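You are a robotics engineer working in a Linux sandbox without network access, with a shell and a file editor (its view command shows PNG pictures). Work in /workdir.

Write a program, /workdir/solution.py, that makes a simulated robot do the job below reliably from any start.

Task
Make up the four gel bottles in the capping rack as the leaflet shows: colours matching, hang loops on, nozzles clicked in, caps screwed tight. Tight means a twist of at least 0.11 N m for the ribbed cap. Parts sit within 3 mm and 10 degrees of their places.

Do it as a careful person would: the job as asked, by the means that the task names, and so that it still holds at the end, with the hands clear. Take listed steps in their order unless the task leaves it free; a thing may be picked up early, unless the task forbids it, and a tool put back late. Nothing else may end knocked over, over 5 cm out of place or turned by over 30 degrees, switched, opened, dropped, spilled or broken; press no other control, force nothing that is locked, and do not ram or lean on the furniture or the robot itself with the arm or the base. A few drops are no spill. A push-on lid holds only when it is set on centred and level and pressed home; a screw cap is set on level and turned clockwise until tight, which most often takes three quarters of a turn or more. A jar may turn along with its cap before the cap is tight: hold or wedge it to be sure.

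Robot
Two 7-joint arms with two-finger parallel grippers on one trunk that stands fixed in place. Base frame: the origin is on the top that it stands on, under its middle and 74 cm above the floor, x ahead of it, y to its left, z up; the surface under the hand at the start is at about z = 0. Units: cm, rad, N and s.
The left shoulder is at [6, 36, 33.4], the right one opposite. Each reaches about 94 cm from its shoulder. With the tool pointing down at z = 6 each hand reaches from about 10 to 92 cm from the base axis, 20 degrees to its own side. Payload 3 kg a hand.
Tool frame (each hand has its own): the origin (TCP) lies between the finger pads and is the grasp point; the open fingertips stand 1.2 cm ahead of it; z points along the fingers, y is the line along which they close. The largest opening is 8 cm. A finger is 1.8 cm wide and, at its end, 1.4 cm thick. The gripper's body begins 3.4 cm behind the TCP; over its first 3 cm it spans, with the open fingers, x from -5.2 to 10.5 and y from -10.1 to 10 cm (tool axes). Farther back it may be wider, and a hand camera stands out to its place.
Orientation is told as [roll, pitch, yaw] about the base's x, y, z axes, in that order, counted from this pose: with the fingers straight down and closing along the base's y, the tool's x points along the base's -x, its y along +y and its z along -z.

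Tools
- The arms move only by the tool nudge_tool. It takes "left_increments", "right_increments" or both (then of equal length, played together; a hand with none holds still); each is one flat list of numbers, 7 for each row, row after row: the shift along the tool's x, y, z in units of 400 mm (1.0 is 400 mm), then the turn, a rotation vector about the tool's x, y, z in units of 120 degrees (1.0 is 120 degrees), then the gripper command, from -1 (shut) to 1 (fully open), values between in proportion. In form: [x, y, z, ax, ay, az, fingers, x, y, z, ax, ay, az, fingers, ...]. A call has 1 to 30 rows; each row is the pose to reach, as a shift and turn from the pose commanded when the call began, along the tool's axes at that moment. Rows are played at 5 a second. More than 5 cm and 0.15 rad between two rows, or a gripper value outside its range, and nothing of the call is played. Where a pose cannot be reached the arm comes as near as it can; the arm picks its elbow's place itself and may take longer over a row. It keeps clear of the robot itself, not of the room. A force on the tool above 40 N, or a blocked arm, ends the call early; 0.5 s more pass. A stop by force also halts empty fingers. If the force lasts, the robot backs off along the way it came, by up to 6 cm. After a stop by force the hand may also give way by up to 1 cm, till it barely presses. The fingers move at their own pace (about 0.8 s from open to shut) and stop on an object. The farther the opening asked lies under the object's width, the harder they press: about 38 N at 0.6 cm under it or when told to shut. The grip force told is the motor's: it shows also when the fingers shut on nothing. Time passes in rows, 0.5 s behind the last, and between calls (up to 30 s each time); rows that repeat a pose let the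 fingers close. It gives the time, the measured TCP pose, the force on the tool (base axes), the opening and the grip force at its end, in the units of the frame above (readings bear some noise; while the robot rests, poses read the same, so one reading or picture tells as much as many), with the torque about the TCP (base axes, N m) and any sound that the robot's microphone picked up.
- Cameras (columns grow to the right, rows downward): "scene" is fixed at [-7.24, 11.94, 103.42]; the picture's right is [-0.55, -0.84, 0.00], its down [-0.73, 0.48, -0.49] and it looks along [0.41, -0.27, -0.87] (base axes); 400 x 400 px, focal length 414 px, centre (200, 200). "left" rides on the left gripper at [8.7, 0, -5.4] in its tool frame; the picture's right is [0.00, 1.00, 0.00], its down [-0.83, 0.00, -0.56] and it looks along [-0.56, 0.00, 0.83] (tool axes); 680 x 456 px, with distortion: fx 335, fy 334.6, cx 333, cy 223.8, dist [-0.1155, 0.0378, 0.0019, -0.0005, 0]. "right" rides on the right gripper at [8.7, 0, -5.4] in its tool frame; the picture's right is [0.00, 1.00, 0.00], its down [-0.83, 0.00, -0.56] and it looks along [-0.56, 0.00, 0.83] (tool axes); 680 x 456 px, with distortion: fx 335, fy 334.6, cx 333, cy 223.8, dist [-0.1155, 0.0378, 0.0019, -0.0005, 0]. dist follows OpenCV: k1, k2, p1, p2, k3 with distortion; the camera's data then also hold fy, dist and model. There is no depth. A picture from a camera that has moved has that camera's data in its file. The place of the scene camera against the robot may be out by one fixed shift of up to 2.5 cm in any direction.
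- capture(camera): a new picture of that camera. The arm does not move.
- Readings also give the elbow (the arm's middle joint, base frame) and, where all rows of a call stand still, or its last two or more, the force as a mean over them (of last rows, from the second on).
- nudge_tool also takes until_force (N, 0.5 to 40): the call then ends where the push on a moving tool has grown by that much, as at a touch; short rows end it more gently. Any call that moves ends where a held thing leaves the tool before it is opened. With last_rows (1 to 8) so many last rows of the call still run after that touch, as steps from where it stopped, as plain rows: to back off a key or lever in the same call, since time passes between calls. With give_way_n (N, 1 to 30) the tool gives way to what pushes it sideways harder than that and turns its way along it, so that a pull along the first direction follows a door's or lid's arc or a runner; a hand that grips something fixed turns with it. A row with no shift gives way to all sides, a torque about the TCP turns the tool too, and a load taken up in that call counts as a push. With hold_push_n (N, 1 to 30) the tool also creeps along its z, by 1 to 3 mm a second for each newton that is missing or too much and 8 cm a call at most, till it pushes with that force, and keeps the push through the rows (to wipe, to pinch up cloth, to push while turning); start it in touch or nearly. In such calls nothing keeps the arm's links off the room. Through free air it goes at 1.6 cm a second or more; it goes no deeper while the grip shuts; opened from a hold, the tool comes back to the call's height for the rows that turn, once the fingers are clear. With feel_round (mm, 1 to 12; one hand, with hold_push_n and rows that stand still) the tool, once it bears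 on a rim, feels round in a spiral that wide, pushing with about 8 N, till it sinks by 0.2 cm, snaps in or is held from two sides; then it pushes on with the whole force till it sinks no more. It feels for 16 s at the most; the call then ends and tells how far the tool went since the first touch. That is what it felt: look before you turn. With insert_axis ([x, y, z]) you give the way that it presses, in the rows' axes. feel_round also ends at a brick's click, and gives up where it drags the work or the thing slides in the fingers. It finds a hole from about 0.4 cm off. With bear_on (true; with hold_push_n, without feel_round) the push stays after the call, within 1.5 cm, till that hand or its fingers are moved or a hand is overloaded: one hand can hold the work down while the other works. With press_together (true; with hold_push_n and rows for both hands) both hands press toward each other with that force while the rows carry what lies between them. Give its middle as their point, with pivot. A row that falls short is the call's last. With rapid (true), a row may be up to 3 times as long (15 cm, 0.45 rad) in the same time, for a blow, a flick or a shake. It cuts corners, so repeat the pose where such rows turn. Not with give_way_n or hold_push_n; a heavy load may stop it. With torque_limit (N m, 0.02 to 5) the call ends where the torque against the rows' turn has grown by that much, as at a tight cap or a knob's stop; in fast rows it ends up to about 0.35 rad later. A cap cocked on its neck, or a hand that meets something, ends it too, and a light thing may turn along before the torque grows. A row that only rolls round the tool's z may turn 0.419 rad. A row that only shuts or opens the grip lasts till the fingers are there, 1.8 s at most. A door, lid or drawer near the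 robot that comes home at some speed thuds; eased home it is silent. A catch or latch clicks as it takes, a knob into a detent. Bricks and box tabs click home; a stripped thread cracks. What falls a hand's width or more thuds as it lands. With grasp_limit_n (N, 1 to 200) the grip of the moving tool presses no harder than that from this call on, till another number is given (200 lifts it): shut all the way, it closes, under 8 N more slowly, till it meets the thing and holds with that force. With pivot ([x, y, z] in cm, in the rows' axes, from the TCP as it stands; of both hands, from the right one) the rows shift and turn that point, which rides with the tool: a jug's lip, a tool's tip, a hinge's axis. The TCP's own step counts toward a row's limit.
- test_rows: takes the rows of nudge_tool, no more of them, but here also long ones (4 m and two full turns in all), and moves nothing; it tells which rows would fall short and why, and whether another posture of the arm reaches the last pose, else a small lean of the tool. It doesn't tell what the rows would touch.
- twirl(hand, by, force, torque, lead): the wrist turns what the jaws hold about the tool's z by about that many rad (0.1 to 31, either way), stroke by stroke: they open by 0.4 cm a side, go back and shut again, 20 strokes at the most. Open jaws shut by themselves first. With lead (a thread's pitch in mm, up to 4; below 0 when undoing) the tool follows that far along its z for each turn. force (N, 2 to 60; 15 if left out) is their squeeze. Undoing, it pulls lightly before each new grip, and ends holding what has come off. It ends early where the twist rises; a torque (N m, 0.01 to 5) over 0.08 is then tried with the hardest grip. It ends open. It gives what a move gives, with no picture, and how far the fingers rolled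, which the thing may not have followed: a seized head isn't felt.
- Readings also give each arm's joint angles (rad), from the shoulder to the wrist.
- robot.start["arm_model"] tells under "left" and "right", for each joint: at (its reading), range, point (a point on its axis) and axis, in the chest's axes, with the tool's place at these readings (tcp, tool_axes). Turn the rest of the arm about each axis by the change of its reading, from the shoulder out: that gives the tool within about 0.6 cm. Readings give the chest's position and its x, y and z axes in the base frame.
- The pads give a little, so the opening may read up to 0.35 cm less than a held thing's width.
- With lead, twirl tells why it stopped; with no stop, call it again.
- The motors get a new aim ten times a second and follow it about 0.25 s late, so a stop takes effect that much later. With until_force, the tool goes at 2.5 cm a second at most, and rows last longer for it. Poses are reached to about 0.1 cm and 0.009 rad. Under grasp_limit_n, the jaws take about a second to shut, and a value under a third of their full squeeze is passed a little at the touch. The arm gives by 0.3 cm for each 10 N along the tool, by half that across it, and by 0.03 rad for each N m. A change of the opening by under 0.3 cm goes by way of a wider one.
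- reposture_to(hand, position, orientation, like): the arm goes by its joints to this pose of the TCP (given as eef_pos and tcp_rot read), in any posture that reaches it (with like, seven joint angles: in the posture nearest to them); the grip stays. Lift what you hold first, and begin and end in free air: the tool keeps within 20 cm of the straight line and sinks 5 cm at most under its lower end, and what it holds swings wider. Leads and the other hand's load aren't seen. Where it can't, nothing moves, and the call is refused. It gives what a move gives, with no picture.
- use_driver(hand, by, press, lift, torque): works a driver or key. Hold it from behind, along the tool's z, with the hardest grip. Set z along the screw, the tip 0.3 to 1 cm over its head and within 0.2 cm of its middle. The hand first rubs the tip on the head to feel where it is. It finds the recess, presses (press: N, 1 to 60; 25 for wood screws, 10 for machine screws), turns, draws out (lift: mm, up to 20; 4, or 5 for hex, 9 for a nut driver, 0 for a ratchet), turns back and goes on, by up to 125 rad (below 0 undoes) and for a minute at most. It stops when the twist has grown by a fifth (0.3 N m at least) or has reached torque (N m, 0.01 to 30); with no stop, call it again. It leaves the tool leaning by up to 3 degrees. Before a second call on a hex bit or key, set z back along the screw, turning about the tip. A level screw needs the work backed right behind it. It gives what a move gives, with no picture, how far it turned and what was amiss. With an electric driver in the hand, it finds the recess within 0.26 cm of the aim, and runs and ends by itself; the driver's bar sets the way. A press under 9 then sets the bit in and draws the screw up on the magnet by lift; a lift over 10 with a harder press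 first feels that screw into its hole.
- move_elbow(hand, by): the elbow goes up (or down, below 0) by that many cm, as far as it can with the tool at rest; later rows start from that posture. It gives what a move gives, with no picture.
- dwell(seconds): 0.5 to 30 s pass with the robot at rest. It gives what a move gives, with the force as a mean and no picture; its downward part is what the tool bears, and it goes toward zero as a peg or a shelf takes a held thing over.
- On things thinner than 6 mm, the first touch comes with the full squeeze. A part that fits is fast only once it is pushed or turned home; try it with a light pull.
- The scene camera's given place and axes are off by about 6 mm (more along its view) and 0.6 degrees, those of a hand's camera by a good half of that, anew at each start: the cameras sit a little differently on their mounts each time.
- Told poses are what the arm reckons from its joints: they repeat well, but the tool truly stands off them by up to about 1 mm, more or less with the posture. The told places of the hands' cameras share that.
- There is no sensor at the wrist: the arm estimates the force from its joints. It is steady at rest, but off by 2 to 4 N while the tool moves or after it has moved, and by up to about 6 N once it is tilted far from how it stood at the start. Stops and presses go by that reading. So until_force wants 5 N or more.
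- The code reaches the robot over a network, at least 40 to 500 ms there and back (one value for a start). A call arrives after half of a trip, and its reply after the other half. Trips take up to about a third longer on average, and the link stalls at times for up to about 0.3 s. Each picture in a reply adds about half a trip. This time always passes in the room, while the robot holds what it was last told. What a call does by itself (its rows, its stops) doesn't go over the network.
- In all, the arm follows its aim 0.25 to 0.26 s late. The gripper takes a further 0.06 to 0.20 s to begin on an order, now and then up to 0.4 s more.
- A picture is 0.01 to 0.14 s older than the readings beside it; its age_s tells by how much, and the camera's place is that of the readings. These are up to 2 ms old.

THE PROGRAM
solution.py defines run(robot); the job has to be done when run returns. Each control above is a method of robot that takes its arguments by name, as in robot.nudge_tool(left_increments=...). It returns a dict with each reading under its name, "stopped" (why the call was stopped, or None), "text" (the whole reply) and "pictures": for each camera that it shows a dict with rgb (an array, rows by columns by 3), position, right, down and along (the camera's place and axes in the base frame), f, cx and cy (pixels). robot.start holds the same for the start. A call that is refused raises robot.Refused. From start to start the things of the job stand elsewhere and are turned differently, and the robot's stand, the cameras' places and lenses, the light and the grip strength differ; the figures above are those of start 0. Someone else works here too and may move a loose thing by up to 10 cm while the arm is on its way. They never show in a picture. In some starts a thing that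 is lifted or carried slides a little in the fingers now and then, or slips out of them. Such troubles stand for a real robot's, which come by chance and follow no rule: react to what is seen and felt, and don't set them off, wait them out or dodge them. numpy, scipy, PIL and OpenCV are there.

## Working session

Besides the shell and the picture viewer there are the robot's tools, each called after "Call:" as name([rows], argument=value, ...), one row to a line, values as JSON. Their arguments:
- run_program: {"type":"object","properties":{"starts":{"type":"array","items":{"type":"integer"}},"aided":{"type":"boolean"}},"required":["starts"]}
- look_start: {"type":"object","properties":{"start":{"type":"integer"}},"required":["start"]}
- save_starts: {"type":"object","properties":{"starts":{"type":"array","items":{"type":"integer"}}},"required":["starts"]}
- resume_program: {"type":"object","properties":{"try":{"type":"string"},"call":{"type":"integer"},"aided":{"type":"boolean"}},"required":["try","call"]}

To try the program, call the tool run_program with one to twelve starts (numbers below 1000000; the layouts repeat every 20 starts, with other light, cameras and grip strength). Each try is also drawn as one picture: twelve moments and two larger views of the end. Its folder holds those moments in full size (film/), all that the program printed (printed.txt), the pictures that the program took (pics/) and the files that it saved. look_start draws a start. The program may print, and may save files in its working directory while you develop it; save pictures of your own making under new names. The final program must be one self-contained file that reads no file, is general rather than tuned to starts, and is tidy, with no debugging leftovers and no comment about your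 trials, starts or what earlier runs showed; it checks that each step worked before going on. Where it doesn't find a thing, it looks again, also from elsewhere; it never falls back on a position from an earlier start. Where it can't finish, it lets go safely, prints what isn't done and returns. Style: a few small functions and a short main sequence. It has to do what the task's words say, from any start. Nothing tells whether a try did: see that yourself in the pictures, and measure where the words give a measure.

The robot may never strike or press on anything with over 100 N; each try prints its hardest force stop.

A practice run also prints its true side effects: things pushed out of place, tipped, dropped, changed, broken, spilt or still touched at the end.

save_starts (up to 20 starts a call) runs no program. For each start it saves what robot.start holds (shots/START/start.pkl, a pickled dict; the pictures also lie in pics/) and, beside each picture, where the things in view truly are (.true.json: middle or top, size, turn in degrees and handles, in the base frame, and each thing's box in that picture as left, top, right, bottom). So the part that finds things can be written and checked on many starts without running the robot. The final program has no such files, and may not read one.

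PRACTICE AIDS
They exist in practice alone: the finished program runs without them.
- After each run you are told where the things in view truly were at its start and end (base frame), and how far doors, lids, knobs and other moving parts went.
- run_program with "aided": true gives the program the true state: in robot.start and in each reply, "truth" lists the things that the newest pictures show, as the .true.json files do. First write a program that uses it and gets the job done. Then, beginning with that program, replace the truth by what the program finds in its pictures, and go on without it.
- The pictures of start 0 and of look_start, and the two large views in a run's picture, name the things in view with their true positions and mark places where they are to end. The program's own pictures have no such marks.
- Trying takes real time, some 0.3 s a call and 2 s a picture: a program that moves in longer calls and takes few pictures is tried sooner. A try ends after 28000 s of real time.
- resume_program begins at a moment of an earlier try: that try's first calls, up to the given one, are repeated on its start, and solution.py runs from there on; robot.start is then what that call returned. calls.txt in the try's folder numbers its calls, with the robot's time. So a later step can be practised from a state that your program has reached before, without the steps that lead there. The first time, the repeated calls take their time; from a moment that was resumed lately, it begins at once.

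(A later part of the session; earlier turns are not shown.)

Call:
run_program(starts=[82,86,89,92,95,97,99,84], aided=true)

```text
start 82: the program ran to its end; ended at 1498 s after 678 calls; force stops 1, the hardest at 40 N; side effects: none; picture: runs/036_start82/film.png
truly, at the start (base frame, cm): open mint bottle middle [39.1, 33.4, 4.0], turned 151.0 degrees; hang loop middle [25.7, -29.1, 1.6], turned 0.0 degrees; open lemon bottle middle [39.7, 24.6, 4.0], turned -72.0 degrees; hang loop middle [32.2, -29.1, 1.6], turned 0.0 degrees; open rose bottle middle [16.2, -6.6, 4.0], turned -164.0 degrees; hang loop middle [31.2, -22.1, 1.6], turned 0.0 degrees; open lavender bottle middle [22.1, 33.2, 4.0], turned -16.0 degrees; hang loop middle [24.7, -22.1, 1.6], turned 0.0 degrees; dropper nozzle middle [37.9, -25.3, 1.6], turned 147.0 degrees; ribbed cap middle [17.9, -20.3, 2.1], turned 160.0 degrees; dropper nozzle middle [20.8, 24.8, 1.6], turned -156.0 degrees; ribbed cap middle [44.3, -3.4, 2.1], turned 134.0 degrees; dropper nozzle middle [38.1, -3.3, 1.6], turned -135.0 degrees; ribbed cap middle [44.2, -7.9, 2.1], turned -12.0 degrees; dropper nozzle middle [41.3, 6.4, 1.6], turned 173.0 degrees; ribbed cap middle [16.6, 6.1, 2.1], turned -123.0 degrees
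truly, at the end (base frame, cm): open mint bottle middle [25.4, 8.3, 4.8], turned 87.0 degrees; hang loop middle [26.2, 8.2, 6.8], turned -4.0 degrees; open lemon bottle middle [25.4, 1.7, 4.8], turned -94.0 degrees; hang loop middle [26.2, 1.6, 6.8], turned -5.0 degrees; open rose bottle middle [25.4, -4.9, 4.8], turned -95.0 degrees; hang loop middle [26.1, -5.0, 6.8], turned -4.0 degrees; open lavender bottle middle [25.4, -11.5, 4.8], turned 85.0 degrees; hang loop middle [26.2, -11.5, 6.8], turned -4.0 degrees; ribbed cap middle [25.4, 8.3, 8.4], turned 117.0 degrees; ribbed cap middle [25.4, 1.7, 8.4], turned 91.0 degrees; ribbed cap middle [25.4, -4.9, 8.4], turned 108.0 degrees; ribbed cap middle [25.4, -11.5, 8.4], turned 43.0 degrees
DROP #42 green bottle 29 -> ([13.7, 24.9, 4.0], 0)
DROP #67 yellow bottle 27 -> ([9.6, 22.9, 1.9], 90)
DROP #325 green nozzle 10 -> ([3.4, -11.2, 4.2], 0)
!green nozzle: stopped in row 3 (left hand): the held thing left the tool; 
!purple nozzle: stopped in row 2 (left hand): the force on the tool passed 
DROP #451 yellow nozzle 13 -> ([1.4, 17.2, 1.6], 0)
DROP #518 green cap 30 -> ([-7.4, -28.7, 2.1], 0)
DROP #578 yellow cap 20 -> ([18.8, -5.2, 2.1], 0)
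Not done: nothing

start 86: the program ran to its end; ended at 1695 s after 681 calls; force stops 0; side effects: none; picture: runs/036_start86/film.png
truly, at the start (base frame, cm): open mint bottle middle [20.6, 14.8, 4.0], turned -151.0 degrees; hang loop middle [30.7, -24.1, 1.6], turned 0.0 degrees; open lemon bottle middle [23.5, 20.6, 4.0], turned -79.0 degrees; hang loop middle [37.2, -24.1, 1.6], turned 0.0 degrees; open rose bottle middle [40.4, 27.9, 4.0], turned -165.0 degrees; hang loop middle [36.2, -17.1, 1.6], turned 0.0 degrees; open lavender bottle middle [27.7, 38.9, 4.0], turned -108.0 degrees; hang loop middle [29.7, -17.1, 1.6], turned 0.0 degrees; dropper nozzle middle [39.2, -27.4, 1.6], turned -163.0 degrees; ribbed cap middle [23.7, -28.5, 2.1], turned -119.0 degrees; dropper nozzle middle [46.4, 21.7, 1.6], turned -67.0 degrees; ribbed cap middle [23.4, -10.5, 2.1], turned -149.0 degrees; dropper nozzle middle [35.9, 19.7, 1.6], turned 121.0 degrees; ribbed cap middle [51.2, 6.4, 2.1], turned -27.0 degrees; dropper nozzle middle [51.8, -4.1, 1.6], turned 44.0 degrees; ribbed cap middle [48.9, -8.5, 2.1], turned 45.0 degrees
truly, at the end (base frame, cm): open mint bottle middle [30.4, 13.3, 4.8], turned -96.0 degrees; hang loop middle [31.2, 13.2, 6.8], turned -3.0 degrees; open lemon bottle middle [30.4, 6.7, 4.8], turned -96.0 degrees; hang loop middle [31.1, 6.6, 6.8], turned -4.0 degrees; open rose bottle middle [30.4, 0.1, 4.8], turned -93.0 degrees; hang loop middle [31.1, 0.1, 6.8], turned 0.0 degrees; open lavender bottle middle [30.4, -6.5, 4.8], turned -93.0 degrees; hang loop middle [31.1, -6.6, 6.8], turned -11.0 degrees; ribbed cap middle [30.4, 13.3, 8.4], turned -133.0 degrees; ribbed cap middle [30.4, 6.7, 8.4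], turned 17.0 degrees; ribbed cap middle [30.4, 0.1, 8.4], turned 143.0 degrees; ribbed cap middle [30.4, -6.5, 8.4], turned -153.0 degrees
DROP #89 yellow bottle 15 -> ([-6.9, 13.8, 4.0], 0)
DROP #265 pink hang loop 12 -> ([4.3, -13.7, 0.8], 180)
DROP #437 purple nozzle 20 -> ([19.6, 2.2, 1.6], 0)
Not done: nothing

start 89: the program ran to its end; ended at 410 s after 227 calls; force stops 0; side effects: none; picture: runs/036_start89/film.png
truly, at the start (base frame, cm): open mint bottle middle [20.6, 21.4, 4.0], turned 104.0 degrees; hang loop middle [30.7, -34.1, 1.6], turned 0.0 degrees; open lemon bottle middle [27.1, 17.2, 4.0], turned -83.0 degrees; hang loop middle [37.2, -34.1, 1.6], turned 0.0 degrees; open rose bottle middle [21.6, -0.3, 4.0], turned -10.0 degrees; hang loop middle [36.2, -27.1, 1.6], turned 0.0 degrees; open lavender bottle middle [44.8, 23.9, 4.0], turned -142.0 degrees; hang loop middle [29.7, -27.1, 1.6], turned 0.0 degrees; dropper nozzle middle [31.7, 18.4, 1.6], turned 18.0 degrees; ribbed cap middle [45.0, -38.9, 2.1], turned 73.0 degrees; dropper nozzle middle [50.5, 14.0, 1.6], turned -164.0 degrees; ribbed cap middle [24.2, -35.9, 2.1], turned 137.0 degrees; dropper nozzle middle [19.3, 14.0, 1.6], turned 135.0 degrees; ribbed cap middle [49.3, -21.2, 2.1], turned 41.0 degrees; dropper nozzle middle [47.2, 7.7, 1.6], turned 141.0 degrees; ribbed cap middle [37.7, -39.0, 2.1], turned 116.0 degrees
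truly, at the end (base frame, cm): open mint bottle middle [30.4, 3.3, 4.8], turned 91.0 degrees; hang loop middle [31.3, -6.0, 3.4], turned 33.0 degrees; open lemon bottle middle [30.4, -3.3, 4.8], turned -89.0 degrees; hang loop middle [31.1, -3.3, 6.8], turned 1.0 degrees; open rose bottle middle [30.4, -9.9, 4.8], turned 90.0 degrees; hang loop middle [31.2, -9.9, 6.8], turned 1.0 degrees; open lavender bottle middle [30.4, -16.6, 4.8], turned 90.0 degrees; hang loop middle [31.1, -16.5, 6.8], turned 2.0 degrees; dropper nozzle middle [31.7, 18.4, 1.6], turned 18.0 degrees; ribbed cap middle [45.0, -38.9, 2.1], turned 73.0 degrees; dropper nozzle middle [50.5, 14.0, 1.6], turned -164.0 degrees; ribbed cap middle [24.2, -35.9, 2.1], turned 137.0 degrees; dropper nozzle middle [19.3, 14.0, 1.6], turned 135.0 degrees; ribbed cap middle [49.3, -21.2, 2.1], turned 41.0 degrees; dropper nozzle middle [47.2, 7.7, 1.6], turned 141.0 degrees; ribbed cap middle [37.7, -39.0, 2.1], turned 116.0 degrees
DROP #94 purple bottle 28 -> ([9.4, 26.2, 4.0], 0)
DROP #159 green hang loop 10 -> ([0.9, -9.3, 3.4], 180)
Giving up: no part of this step can be reached
Not done: green hang loop, green nozzle, yellow nozzle, pink nozzle, purple nozzle, g

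start 92: the program ran to its end; ended at 1026 s after 504 calls; force stops 0; side effects: none; picture: runs/036_start92/film.png
truly, at the start (base frame, cm): open mint bottle middle [41.0, 30.8, 4.0], turned -41.0 degrees; hang loop middle [25.7, -29.1, 1.6], turned 0.0 degrees; open lemon bottle middle [40.2, 4.0, 4.0], turned -153.0 degrees; hang loop middle [32.2, -29.1, 1.6], turned 0.0 degrees; open rose bottle middle [17.4, 10.7, 4.0], turned 65.0 degrees; hang loop middle [31.2, -22.1, 1.6], turned 0.0 degrees; open lavender bottle middle [24.5, 30.0, 4.0], turned -87.0 degrees; hang loop middle [24.7, -22.1, 1.6], turned 0.0 degrees; dropper nozzle middle [42.6, -30.7, 1.6], turned -7.0 degrees; ribbed cap middle [45.8, -0.1, 2.1], turned -134.0 degrees; dropper nozzle middle [31.6, -1.5, 1.6], turned -104.0 degrees; ribbed cap middle [42.4, 12.3, 2.1], turned 123.0 degrees; dropper nozzle middle [14.1, -1.9, 1.6], turned 92.0 degrees; ribbed cap middle [18.5, -0.1, 2.1], turned 133.0 degrees; dropper nozzle middle [29.5, 19.8, 1.6], turned 38.0 degrees; ribbed cap middle [32.6, 5.5, 2.1], turned 143.0 degrees
truly, at the end (base frame, cm): open mint bottle middle [25.4, 8.3, 4.8], turned -93.0 degrees; hang loop middle [26.2, 8.3, 6.8], turned -1.0 degrees; open lemon bottle middle [25.4, 1.7, 4.8], turned 86.0 degrees; hang loop middle [26.1, 1.6, 6.8], turned -3.0 degrees; open rose bottle middle [25.4, -4.9, 4.8], turned 86.0 degrees; hang loop middle [26.1, -4.9, 6.8], turned 12.0 degrees; open lavender bottle middle [25.4, -11.5, 4.8], turned -94.0 degrees; hang loop middle [26.1, -11.5, 6.8], turned -3.0 degrees; ribbed cap middle [25.4, 8.3, 8.4], turned 31.0 degrees; ribbed cap middle [25.4, 1.7, 8.4], turned -71.0 degrees; dropper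 nozzle middle [25.4, -4.9, 8.6], turned -122.0 degrees; ribbed cap middle [25.4, -4.9, 8.4], turned 134.0 degrees; ribbed cap middle [25.4, -11.5, 8.4], turned 128.0 degrees
DROP #44 yellow bottle 4 -> ([7.8, 0.7, 1.9], 90)
DROP #286 purple nozzle 14 -> ([7.1, 11.7, 1.3], 90)
Not done: nothing

start 95: the program ran to its end; ended at 1601 s after 626 calls; force stops 1, the hardest at 40 N; side effects: none; picture: runs/036_start95/film.png
truly, at the start (base frame, cm): open mint bottle middle [21.8, 14.8, 4.0], turned 32.0 degrees; hang loop middle [30.7, -14.1, 1.6], turned 0.0 degrees; open lemon bottle middle [39.5, 44.0, 4.0], turned -60.0 degrees; hang loop middle [37.2, -14.1, 1.6], turned 0.0 degrees; open rose bottle middle [33.9, 32.9, 4.0], turned 111.0 degrees; hang loop middle [36.2, -7.1, 1.6], turned 0.0 degrees; open lavender bottle middle [51.3, 19.4, 4.0], turned 83.0 degrees; hang loop middle [29.7, -7.1, 1.6], turned 0.0 degrees; dropper nozzle middle [48.0, 25.1, 1.6], turned 75.0 degrees; ribbed cap middle [21.2, 0.6, 2.1], turned 81.0 degrees; dropper nozzle middle [41.8, 15.7, 1.6], turned -134.0 degrees; ribbed cap middle [48.4, -6.8, 2.1], turned 54.0 degrees; dropper nozzle middle [46.8, 11.9, 1.6], turned 84.0 degrees; ribbed cap middle [39.7, 8.6, 2.1], turned 62.0 degrees; dropper nozzle middle [24.7, 45.9, 1.6], turned -123.0 degrees; ribbed cap middle [21.3, 25.6, 2.1], turned -115.0 degrees
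truly, at the end (base frame, cm): open mint bottle middle [30.4, 23.3, 4.8], turned 84.0 degrees; hang loop middle [31.1, 23.2, 6.8], turned -3.0 degrees; open lemon bottle middle [30.4, 16.7, 4.8], turned -96.0 degrees; hang loop middle [31.1, 16.6, 6.8], turned -5.0 degrees; open rose bottle middle [30.4, 10.1, 4.8], turned 86.0 degrees; hang loop middle [31.1, 10.1, 6.8], turned -4.0 degrees; open lavender bottle middle [30.4, 3.5, 4.8], turned 84.0 degrees; hang loop middle [31.1, 3.4, 6.8], turned -5.0 degrees; ribbed cap middle [30.4, 23.3, 8.4], turned -112.0 degrees; dropper nozzle middle [30.4, 16.7, 8.6], turned -110.0 degrees; ribbed cap middle [30.4, 16.7, 8.4], turned 11.0 degrees; ribbed cap middle [30.4, 10.1, 8.4], turned 95.0 degrees; dropper nozzle middle [30.4, 3.5, 8.7], turned -131.0 degrees; ribbed cap middle [30.4, 3.5, 8.4], turned 95.0 degrees
DROP #152 green hang loop 30 -> ([0.9, -29.0, 1.3], 29)
DROP #178 purple hang loop 11 -> ([-0.5, -10.5, 1.6], 4)
!green hang loop: stopped in row 1 (right hand): the force on the tool pass
DROP #368 pink nozzle 12 -> ([12.4, 1.2, 1.6], 0)
DROP #506 yellow cap 30 -> ([18.0, -23.5, 2.1], 0)
DROP #536 pink cap 9 -> ([9.4, -1.4, 2.1], 0)
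Not done: nothing

start 97: the program ran to its end; ended at 1048 s after 525 calls; force stops 0; side effects: none; picture: runs/036_start97/film.png
truly, at the start (base frame, cm): open mint bottle middle [43.3, 13.6, 4.0], turned 146.0 degrees; hang loop middle [30.7, -24.1, 1.6], turned 0.0 degrees; open lemon bottle middle [31.6, 34.6, 4.0], turned 174.0 degrees; hang loop middle [37.2, -24.1, 1.6], turned 0.0 degrees; open rose bottle middle [19.0, -1.9, 4.0], turned -3.0 degrees; hang loop middle [36.2, -17.1, 1.6], turned 0.0 degrees; open lavender bottle middle [21.0, 9.2, 4.0], turned 3.0 degrees; hang loop middle [29.7, -17.1, 1.6], turned 0.0 degrees; dropper nozzle middle [47.5, -26.3, 1.6], turned 131.0 degrees; ribbed cap middle [51.2, 0.1, 2.1], turned -101.0 degrees; dropper nozzle middle [45.2, 33.6, 1.6], turned -24.0 degrees; ribbed cap middle [33.2, 26.5, 2.1], turned -167.0 degrees; dropper nozzle middle [30.6, -12.6, 1.6], turned 61.0 degrees; ribbed cap middle [38.2, 1.2, 2.1], turned 65.0 degrees; dropper nozzle middle [23.1, 30.4, 1.6], turned -129.0 degrees; ribbed cap middle [47.8, -7.2, 2.1], turned 115.0 degrees
truly, at the end (base frame, cm): open mint bottle middle [30.4, 13.3, 4.8], turned 86.0 degrees; hang loop middle [31.1, 13.3, 6.8], turned 0.0 degrees; open lemon bottle middle [30.4, 6.7, 4.8], turned -96.0 degrees; hang loop middle [31.2, 6.6, 6.8], turned -3.0 degrees; open rose bottle middle [30.4, 0.1, 4.8], turned 86.0 degrees; hang loop middle [31.1, 0.2, 6.8], turned 1.0 degrees; open lavender bottle middle [30.4, -6.5, 4.8], turned 85.0 degrees; hang loop middle [31.1, -6.5, 6.8], turned -7.0 degrees; ribbed cap middle [30.4, 13.3, 8.4], turned 68.0 degrees; ribbed cap middle [30.4, 6.7, 8.4], turned -3.0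 degrees; dropper nozzle middle [30.4, 0.1, 8.6], turned 147.0 degrees; ribbed cap middle [30.4, 0.1, 8.4], turned 56.0 degrees; ribbed cap middle [30.4, -6.5, 8.4], turned -80.0 degrees
DROP #92 yellow bottle 28 -> ([1.2, 27.8, 4.0], 0)
DROP #227 yellow nozzle 4 -> ([1.8, 3.3, 4.2], 0)
DROP #486 pink cap 8 -> ([7.8, 1.0, 2.1], 0)
Not done: nothing

start 99: the program ran to its end; ended at 1018 s after 490 calls; force stops 0; side effects: none; picture: runs/036_start99/film.png
truly, at the start (base frame, cm): open mint bottle middle [15.4, 4.5, 4.0], turned 75.0 degrees; hang loop middle [25.7, -19.1, 1.6], turned 0.0 degrees; open lemon bottle middle [41.1, 39.4, 4.0], turned 166.0 degrees; hang loop middle [32.2, -19.1, 1.6], turned 0.0 degrees; open rose bottle middle [26.1, 45.8, 4.0], turned 125.0 degrees; hang loop middle [31.2, -12.1, 1.6], turned 0.0 degrees; open lavender bottle middle [22.9, 33.7, 4.0], turned -20.0 degrees; hang loop middle [24.7, -12.1, 1.6], turned 0.0 degrees; ribbed cap middle [36.5, -24.3, 2.1], turned -164.0 degrees; dropper nozzle middle [22.5, 41.3, 1.6], turned 153.0 degrees; ribbed cap middle [40.3, 14.4, 2.1], turned 85.0 degrees; dropper nozzle middle [33.4, 18.1, 1.6], turned -112.0 degrees; ribbed cap middle [21.7, -26.2, 2.1], turned -127.0 degrees; dropper nozzle middle [25.4, 27.4, 1.6], turned 57.0 degrees; ribbed cap middle [42.0, 8.9, 2.1], turned 12.0 degrees; bottling leaflet middle [59.8, 11.1, 13.3], turned -91.0 degrees
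truly, at the end (base frame, cm): open mint bottle middle [25.5, 18.3, 4.8], turned 87.0 degrees; hang loop middle [26.2, 18.3, 6.8], turned -6.0 degrees; open lemon bottle middle [25.4, 11.7, 4.8], turned 86.0 degrees; hang loop middle [26.2, 11.7, 6.8], turned 0.0 degrees; open rose bottle middle [25.4, 5.1, 4.8], turned 86.0 degrees; hang loop middle [26.2, 5.2, 6.8], turned -1.0 degrees; open lavender bottle middle [25.4, -1.5, 4.8], turned -93.0 degrees; hang loop middle [26.1, -1.6, 6.8], turned -4.0 degrees; dropper nozzle middle [25.5, 18.3, 8.6], turned -38.0 degrees; ribbed cap middle [25.5, 18.3, 8.4], turned -2.0 degrees; ribbed cap middle [25.4, 11.7, 8.4], turned -169.0 degrees; ribbed cap middle [25.4, 5.1, 8.4], turned 141.0 degrees; ribbed cap middle [25.4, -1.5, 8.4], turned -31.0 degrees
!yellow bottle: stopped (left hand): the held thing left the tool; the comm
DROP #80 green bottle 17 -> ([-9.9, -13.9, 4.0], 0)
DROP #299 yellow nozzle 30 -> ([-2.9, 29.6, 1.6], 0)
DROP #375 purple cap 20 -> ([16.5, 10.4, 2.1], 0)
Not done: nothing

start 84: the program ran to its end; ended at 2110 s after 805 calls; force stops 0; side effects: none; picture: runs/036_start84/film.png
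truly, at the start (base frame, cm): open mint bottle middle [20.1, -9.8, 4.0], turned -84.0 degrees; hang loop middle [30.7, -34.1, 1.6], turned 0.0 degrees; open lemon bottle middle [22.0, -2.3, 4.0], turned -63.0 degrees; hang loop middle [37.2, -34.1, 1.6], turned 0.0 degrees; open rose bottle middle [45.3, -9.7, 4.0], turned 61.0 degrees; hang loop middle [36.2, -27.1, 1.6], turned 0.0 degrees; open lavender bottle middle [36.4, 11.7, 4.0], turned -64.0 degrees; hang loop middle [29.7, -27.1, 1.6], turned 0.0 degrees; dropper nozzle middle [50.6, -23.9, 1.6], turned -53.0 degrees; ribbed cap middle [47.2, -17.1, 2.1], turned 96.0 degrees; dropper nozzle middle [23.5, 8.0, 1.6], turned 30.0 degrees; ribbed cap middle [28.0, -38.7, 2.1], turned -105.0 degrees; dropper nozzle middle [40.7, -1.2, 1.6], turned 70.0 degrees; ribbed cap middle [41.9, 3.0, 2.1], turned -138.0 degrees; dropper nozzle middle [48.7, 17.3, 1.6], turned 94.0 degrees; ribbed cap middle [24.5, -34.2, 2.1], turned 124.0 degrees
truly, at the end (base frame, cm): open mint bottle middle [30.4, 3.3, 4.8], turned -96.0 degrees; hang loop middle [31.1, 3.3, 6.8], turned -2.0 degrees; open lemon bottle middle [30.4, -3.3, 4.8], turned -95.0 degrees; hang loop middle [31.1, -3.3, 6.8], turned -5.0 degrees; open rose bottle middle [30.4, -9.9, 4.8], turned -91.0 degrees; hang loop middle [31.1, -9.9, 6.8], turned -1.0 degrees; open lavender bottle middle [30.4, -16.4, 4.8], turned -94.0 degrees; hang loop middle [31.1, -16.5, 6.8], turned -7.0 degrees; ribbed cap middle [30.4, 3.3, 8.4], turned 52.0 degrees; ribbed cap middle [30.4, -3.3, 8.4], turned 49.0 degrees; ribbed cap middle [30.4, -9.9, 8.4], turned -29.0 degrees; ribbed cap middle [30.4, -16.4, 8.4], turned 124.0 degrees
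DROP #43 pink bottle 13 -> ([13.2, 0.1, 4.0], 0)
DROP #136 pink hang loop 18 -> ([9.9, -12.7, 0.8], 180)
DROP #191 yellow hang loop 2 -> ([1.4, -3.5, 3.4], 180)
DROP #548 pink nozzle 17 -> ([14.8, 9.3, 1.6], 0)
!yellow nozzle: the yellow nozzle has rolled over in the fingers
DROP #712 green cap 26 -> ([16.4, -20.0, 2.1], 0)
Not done: nothing
```

```bash
cd /workdir; ls; ls tmp | head -100; wc -l src/*.py; cp -r src src_v6
```

```text
__pycache__
dev.py
devlib.py
devtrace.py
dropx.py
job.py
pics
runs
shots
solution.py
src
src_v1
src_v2
src_v3
src_v4
src_v5
start0
tmp
__pycache__
a.png
b.png
build.sh
cal.pkl
chroma.py
col.py
collect1.py
data.py
dbg1.py
dbg2.py
dbg3.py
dbg4.py
dbg5.py
devsol.py
dropx_lay.py
drv.py
e1.py
e2.py
e3.py
e4.py
ed.py
ed1.py
ed2.py
ed3.py
ed4.py
ed5.py
ed6.py
ed7.py
exp.py
expsol.py
fit.py
lay.pkl
layouts.py
lg.py
lg.sh
ly.py
m0.png
m1.png
m1.py
m2.py
metro.py
mont.py
mount_left.npy
mount_right.npy
o1
o1.txt
o2
o2.txt
ov.py
ov2.py
ov3.py
ove.py
ovh.py
ovn.py
p1.py
p2.py
p3.py
p4.py
parts.py
sc.py
sh1.py
sh2.py
sh3.py
sl2.py
slips.py
sm.py
st.py
st2.py
st3.py
tb.py
tc.py
tex.py
th.py
th2.py
th3.py
the.py
tilt.py
tl.py
tl2.py
tp.py
tv.py
vw.py
  150 src/a_shapes.py
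  385 src/b_vision.py
  169 src/c_arm.py
  347 src/d_bench.py
  527 src/e_job.py
 1578 total
```

```bash
cd /workdir; cat src/e_job.py
```

```text
# ---------------------------------------------------------------- finding things

def racked_bodies(bench):
    return [body for part in bench.parts if part.done for body in part.bodies()]


def rack_block(bench):
    return [carry(bench.arms[0].rack, corners((-3.7, -13.8, MAT_Z - RACK_Z), (3.7, 13.8, 0)))]


def segmented(bench, view):
    return view.segment(bench.mat, rack_block(bench))


def of_the_mat(bench, view):
    """The view, segmented, without what stands in the rack; the rack itself only counts after a mishap."""
    patches = [carry(bench.arms[0].rack, corners((PATCH_X - .55, y - 1.4, 0), (PATCH_X + .55, y + 1.4, 0)))
               for y in POCKETS_Y]
    return segmented(bench, view.without(racked_bodies(bench) + (patches if bench.upset else rack_block(bench))))


def rests(bench, part):
    """The ways in which a part may rest, as (floor, pose); after a mishap it may lie on its side, and anywhere."""
    kind, ways, floors = part.kind, [np.eye(4)], [MAT_Z]
    if bench.upset and (part.pose is None or part.unsure or not upright(part.pose) or part.floor() != MAT_Z):
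        ways += {BOTTLE: [turn(x=PI / 2), turn(y=PI / 2)], LOOP: [turn(y=.2) @ turn(x=PI / 2)]}.get(
            kind, [turn(y=PI / 2)])
        floors += [RACK_Z, 0]
    return [(MAT_Z, shift(z=PEG_Z))] * (kind is LOOP) + [(z, kind.resting(way, z)) for z in floors for way in ways]


def has_floor(bench, place, z):
    """Whether the rack, the mat or the table beside it lies at this height under a place."""
    off_rack, off_mat = (beyond(carry(inv(pose), place), size)
                         for pose, size in ((bench.arms[0].rack, RACK_SIZE), (bench.mat, MAT_SIZE)))
    return off_rack < .5 if z == RACK_Z else off_mat < 1.5 if z else 0 < off_mat < 10 and bench.room_distance(place) > 0


def apart_from_others(bench, part, views):
    alike = [other for other in bench.parts if other.colour == part.colour and other is not part]
    return [view.without(body for other in alike if other.pose is not None for body in other.bodies()) for view in views]


def sightings(bench, part, views, near=None):
    """For each way of resting, the support and pose of the part's best match where no other part is."""
    taken = np.array([body.mean(0) for other in bench.parts if other is not part and other.pose is not None
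                      for body in other.bodies()]).reshape(-1, 3)

    def allowed(floor, pose):
        place = carry(pose, part.kind.middle)
        return has_floor(bench, place, floor) and np.all(norm((taken - place)[:, :2], axis=1) > 1.2) and \
            (near is None or norm((place - near)[:2]) < 3.5)

    return [locate(views, part.kind, part.colour, rest, partial(allowed, floor)) for floor, rest in rests(bench, part)]


def update(bench, views):
    """Bring the places of the loose parts up to date with these views, the best match first."""
    for colour in HUES:
        doubtful = []
        for part in bench.parts:
            if part.colour == colour and not part.done:
                here = -1 if part.pose is None else support(views, part.kind, colour, part.pose)
                part.pose = None if here < -.1 else part.pose
                doubtful += [part] * int(here < .1)
        while doubtful:
            value, pose, part = best((*best(sightings(bench, part, apart_from_others(bench, part, views))), part)
                                     for part in doubtful)
            if value < .25:
                break
            if part.pose is None or value > .5 or norm((pose - part.pose)[:3, 3]) < 3:
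                part.pose, part.unsure = pose, bench.upset
            doubtful.remove(part)


def from_above(x, y):
    """The tool pose from which the camera looks straight down on a place."""
    return shift(x, y, 41) @ turn(y=CAMERA_LEAN) @ TOOL_DOWN @ shift(*-CAMERA_AT)


def calibrate(bench, arm, rack):
    """Find how this arm's camera sits and where it sees the rack; returns the views taken."""
    views, obstacles = [], bench.obstacles(arm)
    for x, y, z, yaw in ((0, -6, 17, 0), (2, 0, 12, .7), (2, 0, 17, 1.6), (0, 6, 14, PI)):
        poses = [nudged(rack @ shift(x, (y - away) * arm.sign, z - RACK_Z), yaw=-yaw * arm.sign) @ TOOL_DOWN
                 for away in (0, 4, 8, 12)]
        bench.travel(arm, next((pose for pose in poses if bench.reaches(arm, pose, obstacles)), poses[-1]))
        views.append(arm.look())
    if not (fit := fit_mount(views, rack)):
        raise Trouble(f'the {arm.side} camera does not see the rack clearly')
    arm.rack, arm.mount = fit
    return views


def read_patches(bench, rack, views):
    """Where along the rack the pocket of each colour lies."""
    views = [view.without([]).segment(bench.mat) for view in views]
    pockets = {}
    for y in POCKETS_Y:
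        patch = carry(rack, corners((PATCH_X - .3, y - 1, 0), (PATCH_X + .3, y + 1, 0)))[None]
        votes = {colour: sum(view.sample(np.float32(view.colours[colour]), view.project(patch)).sum() for view in views)
                 for colour in HUES}
        pockets[max(votes, key=votes.get)] = y
    if len(pockets) < len(POCKETS_Y):
        raise Trouble('the colour patches of the rack cannot be told apart')
    return pockets


def find_rack(bench, views):
    """Find the mat and the rack in these views and calibrate both cameras on the rack."""
    right, left = bench.arms
    rack = find_rectangle(views, RACK_SIZE, RACK_Z, 1, np.arange(-.6, .61, .1))
    bench.mat = find_rectangle(views, MAT_SIZE, MAT_Z, -1, [0])
    close = calibrate(bench, right, at_height(fit_rack(views, rack, (6, 4, 2))[0], RACK_Z))
    for view in views:
        view.remount(right.mount)
    bench.mat = find_rectangle(views, MAT_SIZE, MAT_Z, -1, [0])
    bench.pockets = read_patches(bench, right.rack, views + close)
    calibrate(bench, bench.engage(left), right.rack)


def overview(bench, arm, places):
    """Views straight down on these places."""
    views = []
    for place in places:
        bench.travel(bench.engage(arm), from_above(*place))
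        views.append(arm.look())
    return views


def get_bearings(bench):
    """Find the rack, looking from further places if need be, and then the parts."""
    (right, left), views = bench.arms, []
    for places in (((37, -24), (37, 4)), ((44, -10), (44, 14)), ((31, -16), (31, 10))):
        try:
            views += overview(bench, right, places)
            find_rack(bench, views)
            break
        except Trouble as trouble:
            print('Trouble with the rack:', trouble)
    else:
        raise Trouble('the rack is not found')
    views += overview(bench, left, bench.mat[:2, 3] + ((3, 8), (3, 28)))
    views = [of_the_mat(bench, view) for view in views]
    update(bench, views)
    search(bench, bench.parts, views)


def lookouts(bench):
    """Tool poses from which to search: over the hand, from above, then close round the rack and along the mat."""
    x, y = bench.mat[:2, 3]
    yield from_above(*bench.active.tool[:2, 3])
    yield from (from_above(x + 3, y + along) for along in (0, 25, -25))
    for along, yaw in product((8, 0, -8) * bench.upset, (0, PI)):
        yield bench.active.rack @ shift(0, along, 13) @ turn(z=yaw) @ TOOL_DOWN
    for along, yaw in product((27, 9, -9, -27), (0, PI)):
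        yield shift(x + 3 - 6 * np.cos(yaw), y + along, 24) @ turn(z=yaw) @ TOOL_DOWN


def look_from(bench, *tools):
    """A view of the mat from the first of these poses that either arm can take, or None."""
    for tool, arm in product(tools, (bench.active, bench.other(bench.active))):
        obstacles = bench.obstacles_when_engaged(arm, ())
        if bench.reaches(arm, tool, obstacles) and bench.hand_clearance(tool, arm.gap, obstacles) > .8:
            with suppress(Trouble):
                bench.travel(bench.engage(arm), tool)
                return of_the_mat(bench, arm.look())
    return None


def search(bench, parts, views=()):
    """Look from one place after another until these parts are found."""
    views = list(views)
    for tool in lookouts(bench):
        if all(part.pose is not None for part in parts):
            return
        if view := look_from(bench, tool):
            views.append(view)
            update(bench, views)


def examine(bench, part):
    """Look at a part closely from several sides to tell how it rests."""
    views, kind = [], part.kind
    for side in (0, PI / 2, PI, -PI / 2):
        place, axis = carry(part.pose, kind.middle), part.pose[:3, 2]
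        yaw = side + (0 if abs(axis[2]) > .5 else np.arctan2(axis[1], axis[0]))
        over = shift(*place[:2], carry(part.pose, kind.points)[:, 2].max()) @ turn(z=yaw)
        tools = [over @ turn(y=lean) @ shift(z=z) @ TOOL_DOWN for z, lean in product((5, 12, 19), (0, .3, -.3))]
        if view := look_from(bench, *tools):
            views += apart_from_others(bench, part, [view])
            part.pose = best([(0, part.pose)] + sightings(bench, part, views, place))[1]
    if views:
        poses = [pose for value, pose in sightings(bench, part, views, carry(part.pose, kind.middle)) if value > 0]
        value, pose = identify(views, kind, part.colour, poses + ([part.sent.goal] if part.sent else []))
        part.pose = pose if value > .2 else None
        if value > .2 and (kind is CAP and hollowness(views, pose) > 0 or kind is LOOP and pose[2, 2] < 0):
            part.pose = pose @ shift(z=kind.height) @ turn(x=PI)
    part.unsure = False


# ---------------------------------------------------------------- handling a part

def vantage(bench, plan):
    """A pose like the grasp, but higher and aside, so that the camera looks steeply down on the part."""
    part, obstacles = plan.part, bench.obstacles(plan.arm)
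    tool = at_height(part.pose @ plan.grasp, HOVER_Z + .5)
    for slant in (.22, .34):
        slant = max(slant, lean_of(tool))
        camera, ray = carry(tool, CAMERA_AT), tool[:3, :3] @ (-np.sin(slant), 0, np.cos(slant))
        offset = carry(part.pose, part.kind.middle) - camera
        pose = nudged(tool, *offset - ray * offset[2] / ray[2])
        if bench.reaches(plan.arm, pose, obstacles) and bench.hand_clearance(pose, plan.arm.gap, obstacles) > .8:
            return pose
    return tool


def still_there(bench, plan, views):
    """Take a look; returns whether the part is about where it was thought, with room for the fingers."""
    part, expected = plan.part, plan.part.pose
    views.append(of_the_mat(bench, plan.arm.look()))
    update(bench, views[-1:])
    if part.pose is None:
        return False
    moved = abs(carry(part.pose, part.kind.middle) - carry(expected, part.kind.middle))
    if not upright(expected) and moved.max() < 1.5:    # one view tells less of a fallen part than examine did
        part.pose, part.unsure = expected, False
    room = bench.descent_clearance(part.pose @ plan.grasp, plan.width, bench.obstacles(plan.arm, [part]))
    return not part.unsure and moved.max() < 1.5 and room > min(plan.room - .25, 0)


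def sight(bench, plan):
    """Measure the part's pose from above and come down close over it; returns whether the plan still holds."""
    arm, part, views = plan.arm, plan.part, []
    arm.open(plan.width + FINGER_PLAY)
    bench.travel(arm, vantage(bench, plan))
    if not still_there(bench, plan, views):
        return False
    pose, share = refine(views, part.kind, part.pose)
    if share > .4 and agreement(views[0], part.kind, part.colour, pose) > .12:
        part.pose = pose
    elif plan.homing:
        part.pose = None
        raise Trouble(f'the {part} does not look as expected')
    measured = part.pose
    arm.move(at_height(measured @ plan.grasp, HOVER_Z))
    reach_down(plan, at_height(measured @ plan.grasp, carry(measured, part.kind.points)[:, 2].max() + 2.3))
    return still_there(bench, plan, views) and norm((part.pose - measured)[:3, 3]) < .01


def reach_down(plan, tool):
    if plan.arm.touch(tool, step=.5) and plan.arm.distance(tool) > .3:
        raise Trouble(f'the fingers did not get down to the {plan.part}')


def grip(plan, tool):
    """Go down over the part with open fingers and shut them on it; any hold will do to move it aside."""
    arm = plan.arm
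    reach_down(plan, tool)
    arm.shut()
    if arm.gap < LEAST_GAP or plan.homing and abs(arm.gap - plan.width + .1) > .35:
        raise Trouble(f'the fingers did not close on the {plan.part}')


def lift(arm):
    arm.rise_to(arm.tool[2, 3] + HOVER_Z - carry(arm.tool, arm.load)[:, 2].min())


def release(plan):
    plan.arm.open(plan.width + FINGER_PLAY)
    plan.arm.rise_to(HOVER_Z + 2)


def pick_up(bench, plan):
    arm, part = plan.arm, plan.part
    grip(plan, part.pose @ plan.grasp)
    if part.kind is LOOP and abs(part.pose[2, 3] - PEG_Z) < .2:
        bench.pegs.append(part.pose)
    held = inv(arm.tool) @ part.pose
    plan.grasp = plan.held = inv(shift(y=(inv(plan.grasp) - held)[1, 3]) @ held)
    part.pose, arm.load = None, carry(inv(plan.held), part.kind.points)
    lift(arm)


def set_down(bench, plan):
    """Leave the held part at its goal on the mat."""
    arm, part = plan.arm, plan.part
    bench.travel(arm, at_height(plan.goal, HOVER_Z) @ plan.held)
    if not arm.touch(nudged(plan.goal, z=1.5) @ plan.held, step=.5):
        arm.touch(nudged(plan.goal, z=-.4) @ plan.held, force=6)
    release(plan)
    part.pose, part.unsure, part.moves, part.sent = plan.goal, bench.upset, part.moves + 1, None


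def regard(bench, plan):
    """Look how the part sits in the fingers now."""
    arm, part = plan.arm, plan.part
    if abs(arm.gap - plan.width + .1) > .3:
        raise Trouble(f'the {part} has rolled over in the fingers')
    if part.kind is not BOTTLE:
        view = segmented(bench, arm.look())
        pose, share = fit_held(view, part.kind, part.colour, view.tool @ inv(plan.grasp))
        if share > .3:
            plan.held = inv(pose) @ view.tool
    if abs(lean_of(plan.held) - lean_of(plan.grasp)) > .15:
        raise Trouble(f'the {part} has tipped in the fingers')


def way_in(plan, home):
    """The part's poses from above its place on; a loop is hooked over the neck aslant, then laid level."""
    kind = plan.part.kind
    if kind is not LOOP:
        return [at_height(home, kind.entry_z + z) for z in (1, .25)]
    hinge = np.r_[(home @ plan.held)[:2, 1], 0] * np.sign(plan.tilt)
    low_side = np.cross(hinge, (0, 0, 1))
    edge = home[:3, 3] + .87 * low_side
    return [shift(*edge + out * low_side + (0, 0, kind.entry_z - kind.home_z + z)) @
            turn(*hinge * tilt) @ shift(*-edge) @ home
            for tilt, out, z in ((HOOK_TILT, .4, .8), (HOOK_TILT, .4, -.33), (HOOK_TILT, -.25, -.33),
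                                 (0, -.2, -.45), (0, 0, -.7))]


def press_in(arm, tool):
    """Push a nozzle, harder each time, till it clicks."""
    for force in (12, 20):
        if not arm.clicked:
            arm.touch(nudged(tool, z=-.5 - force / 30), force, step=.1)


def try_home(bench, plan, home):
    """One guarded try at putting the held part in this pose; returns whether it went in."""
    arm, kind = plan.arm, plan.part.kind
    first, *further = way_in(plan, home)
    arm.rise_to((first @ plan.held)[2, 3] - .3)
    arm.move(first @ plan.held)
    regard(bench, plan)
    gap = arm.gap
    if any(arm.touch(pose @ plan.held) for pose in further):
        return False
    arm.touch(nudged(home, z=-.5) @ plan.held, force=7, step=.15 if kind is NOZZLE else .25)
    inside = (arm.tool - home @ plan.held)[2, 3] < kind.slack and abs(arm.gap - gap) < .12
    if inside and kind is NOZZLE:
        press_in(arm, home @ plan.held)
    return inside or arm.clicked and kind is NOZZLE


def insert(bench, plan):
    """Bring the held part into its place, feeling round for it if need be."""
    arm, part = plan.arm, plan.part
    part.sent = plan
    bench.travel(arm, at_height(plan.goal, HOVER_Z) @ plan.held)
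    view = arm.look().without(racked_bodies(bench) + [carry(arm.tool, arm.load)])
    rack, share = fit_rack([view], arm.rack)
    home = (rack @ inv(arm.rack) if share > .5 else np.eye(4)) @ plan.goal
    across = (home @ plan.held)[:2, 1]
    spiral = ((0, 0), (1, 0), (-1, 0), (0, 1), (0, -1), (2, 0), (-2, 0), (1, 1), (-1, -1), (1, -1), (-1, 1))
    for x, y in spiral[:5 if part.kind is BOTTLE else None]:
        pose = nudged(home, *.14 * (x * across[::-1] * (1, -1) + y * across))
        if try_home(bench, plan, pose):
            plan.goal, plan.inside, plan.clicked = pose, True, arm.clicked
            return release(plan)
    raise Trouble(f'the {part} does not go home')


def seen_at_home(bench, plan):
    """Whether the camera sees the part in its place."""
    arm, part = plan.arm, plan.part
    for z in (HOVER_Z + 2, HOVER_Z + 5):
        bench.approach(arm, at_height(plan.goal @ plan.grasp, z))
        if match_at_home(segmented(bench, arm.look()), part.kind, part.colour, plan.goal)[0] > part.kind.least:
            return True
    return False


def straighten(bench, plan):
    """Turn a loop on its neck till its eye points the right way."""
    arm, grasp = bench.engage(plan.arm), shift(z=1.25 - LOOP.grip_z) @ plan.grasp
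    arm.open(plan.width + FINGER_PLAY)
    for _ in range(4):
        bench.approach(arm, at_height(plan.goal @ plan.grasp, HOVER_Z + 2))
        view = segmented(bench, arm.look())
        _, pose = match_at_home(view, LOOP, plan.part.colour, plan.goal)
        pose, share = refine([view], LOOP, pose, reaches=(3, 2.5))
        off = yaw_of(inv(plan.goal) @ pose)
        if share < .3 or abs(off) < .06:
            break
        arm.move(at_height(nudged(plan.goal, yaw=off) @ grasp, HOVER_Z))
        grip(plan, nudged(plan.goal, yaw=off) @ grasp)
        arm.play(plan.goal @ grasp)
        release(plan)
    plan.part.unsure = False


def tighten(bench, plan):
    """Screw a cap down; one that jams too high is taken off again."""
    arm, part = plan.arm, plan.part
    tool = nudged(plan.goal, z=CAP.grip_z) @ turn(z=yaw_of(plan.grasp) + PI) @ TOOL_DOWN
    arm.move(at_height(tool, HOVER_Z + 1))
    grip(plan, tool)
    if not any('torque' in arm.twirl(16, torque=.2) for _ in range(3)):
        raise Trouble(f'the {part} does not get tight')
    pose, share = fit_held(segmented(bench, arm.look()), CAP, part.colour, at_height(plan.goal, TIGHT_Z))
    if share > .4 and pose[2, 3] > TIGHT_Z + .35:
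        arm.twirl(-16)
        plan.held = inv(plan.goal) @ at_height(arm.tool, tool[2, 3])
        arm.load = carry(inv(plan.held), CAP.points)
        raise Trouble(f'the {part} jams before it is down')
    plan.goal = at_height(plan.goal, TIGHT_Z)
    release(plan)


def finish(bench, plan):
    """Do what a part still needs in its place, if it is seen there, or was felt to go in and is nowhere else."""
    arm, part = bench.engage(plan.arm), plan.part
    arm.open(plan.width + FINGER_PLAY)
    part.pose = None
    if not seen_at_home(bench, plan) and not (plan.inside and plan in part.failures):
        part.sent = plan if plan.inside else None
        raise Trouble(f'the {part} is not in its place')
    if part.kind is LOOP:
        straighten(bench, plan)
    elif part.kind is CAP:
        tighten(bench, plan)
    elif part.kind is NOZZLE and not plan.clicked:
        grip(plan, nudged(plan.goal, z=.2) @ plan.grasp)
        press_in(arm, plan.goal @ plan.grasp)
        release(plan)
    part.pose, part.done, part.unsure = plan.goal, True, False


def transfer(bench, plan):
    """Take a part to its goal, unless it turns out to have been moved."""
    bench.engage(plan.arm)
    if sight(bench, plan):
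        pick_up(bench, plan)
        (insert if plan.homing else set_down)(bench, plan)
    plan.arm.rise_to(HOVER_Z)


def empty_hand(bench, plan):
    """Set down what the hand still holds, and get clear."""
    arm, part = plan.arm, plan.part
    if arm.load is not None and arm.gap > LEAST_GAP:
        lift(arm)
        aside = Plan(part, arm, plan.held, plan.width, 0, homing=False, held=plan.held)
        obstacles = bench.obstacles(arm)
        if bench.find_goal(aside, bench.set_downs(aside, bench.free_places(part), obstacles), obstacles):
            set_down(bench, aside)
    release(plan)


def attempt(action, bench, plan):
    """Carry out an action; after a mishap the hand is emptied and the part is left for another try."""
    for action in (action, empty_hand, empty_hand, empty_hand):
        try:
            return action(bench, plan)
        except Trouble as trouble:
            print(f'Trouble with the {plan.part}: {trouble}')
            bench.note_mishap(plan)
    raise Trouble(f'the {plan.arm.side} hand cannot be freed')


# ---------------------------------------------------------------- the job

def clear_the_rack(bench):
    """Move aside the parts that stand so near the rack that the bottles would shut them in."""
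    for part in bench.parts * 3:
        if part.pose is not None and part.kind is not BOTTLE and abs(part.pose - bench.active.rack)[0, 3] < 12 and \
                bench.gets_hemmed_in(part) and (plan := bench.plan(part, homing=False)):
            attempt(transfer, bench, plan)
            find(bench, [part])


def find(bench, parts):
    """Make sure of where and how these parts rest."""
    for _ in range(3):
        search(bench, parts)
        unsure = [part for part in parts if part.unsure and part.pose is not None]
        for part in unsure:
            examine(bench, part)
        if all(part.pose is not None for part in unsure):
            return


def advance(bench, parts):
    """Do the next thing that brings one of these parts nearer to being finished."""
    if not any(part.sent and part.sent.inside and part.sent not in part.failures for part in parts):
        find(bench, parts)
    for part in parts:
        if part.maybe_home():
            return attempt(finish, bench, part.sent)
    plan = bench.choose(parts)
    loops = [part for part in bench.stack_under(plan.part) if part.kind is LOOP and part.unsure]
    if plan.homing and plan.part.kind is CAP and loops:
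        attempt(straighten, bench, loops[0].sent)
    elif not plan.part.unsure:
        attempt(transfer, bench, plan)
    if not plan.homing:
        find(bench, [plan.part])


def do_step(bench, kind):
    """Bring the four parts of one kind home."""
    for _ in range(36):
        parts = [part for part in bench.parts if part.kind is kind and not part.done]
        if not parts:
            return
        if any(len(part.failures) > 9 for part in parts):
            break
        advance(bench, parts)
    raise Trouble(f'not every {kind.name} is in its place')


def run(robot):
    bench = Bench(robot)
    try:
        get_bearings(bench)
        clear_the_rack(bench)
        for kind in STEPS:
            do_step(bench, kind)
    except Trouble as trouble:
        print('Giving up:', trouble)
    for arm in bench.arms:
        with suppress(Trouble):
            bench.park(arm)
    print('Not done:', ', '.join(str(part) for part in bench.parts if not part.done) or 'nothing')
```

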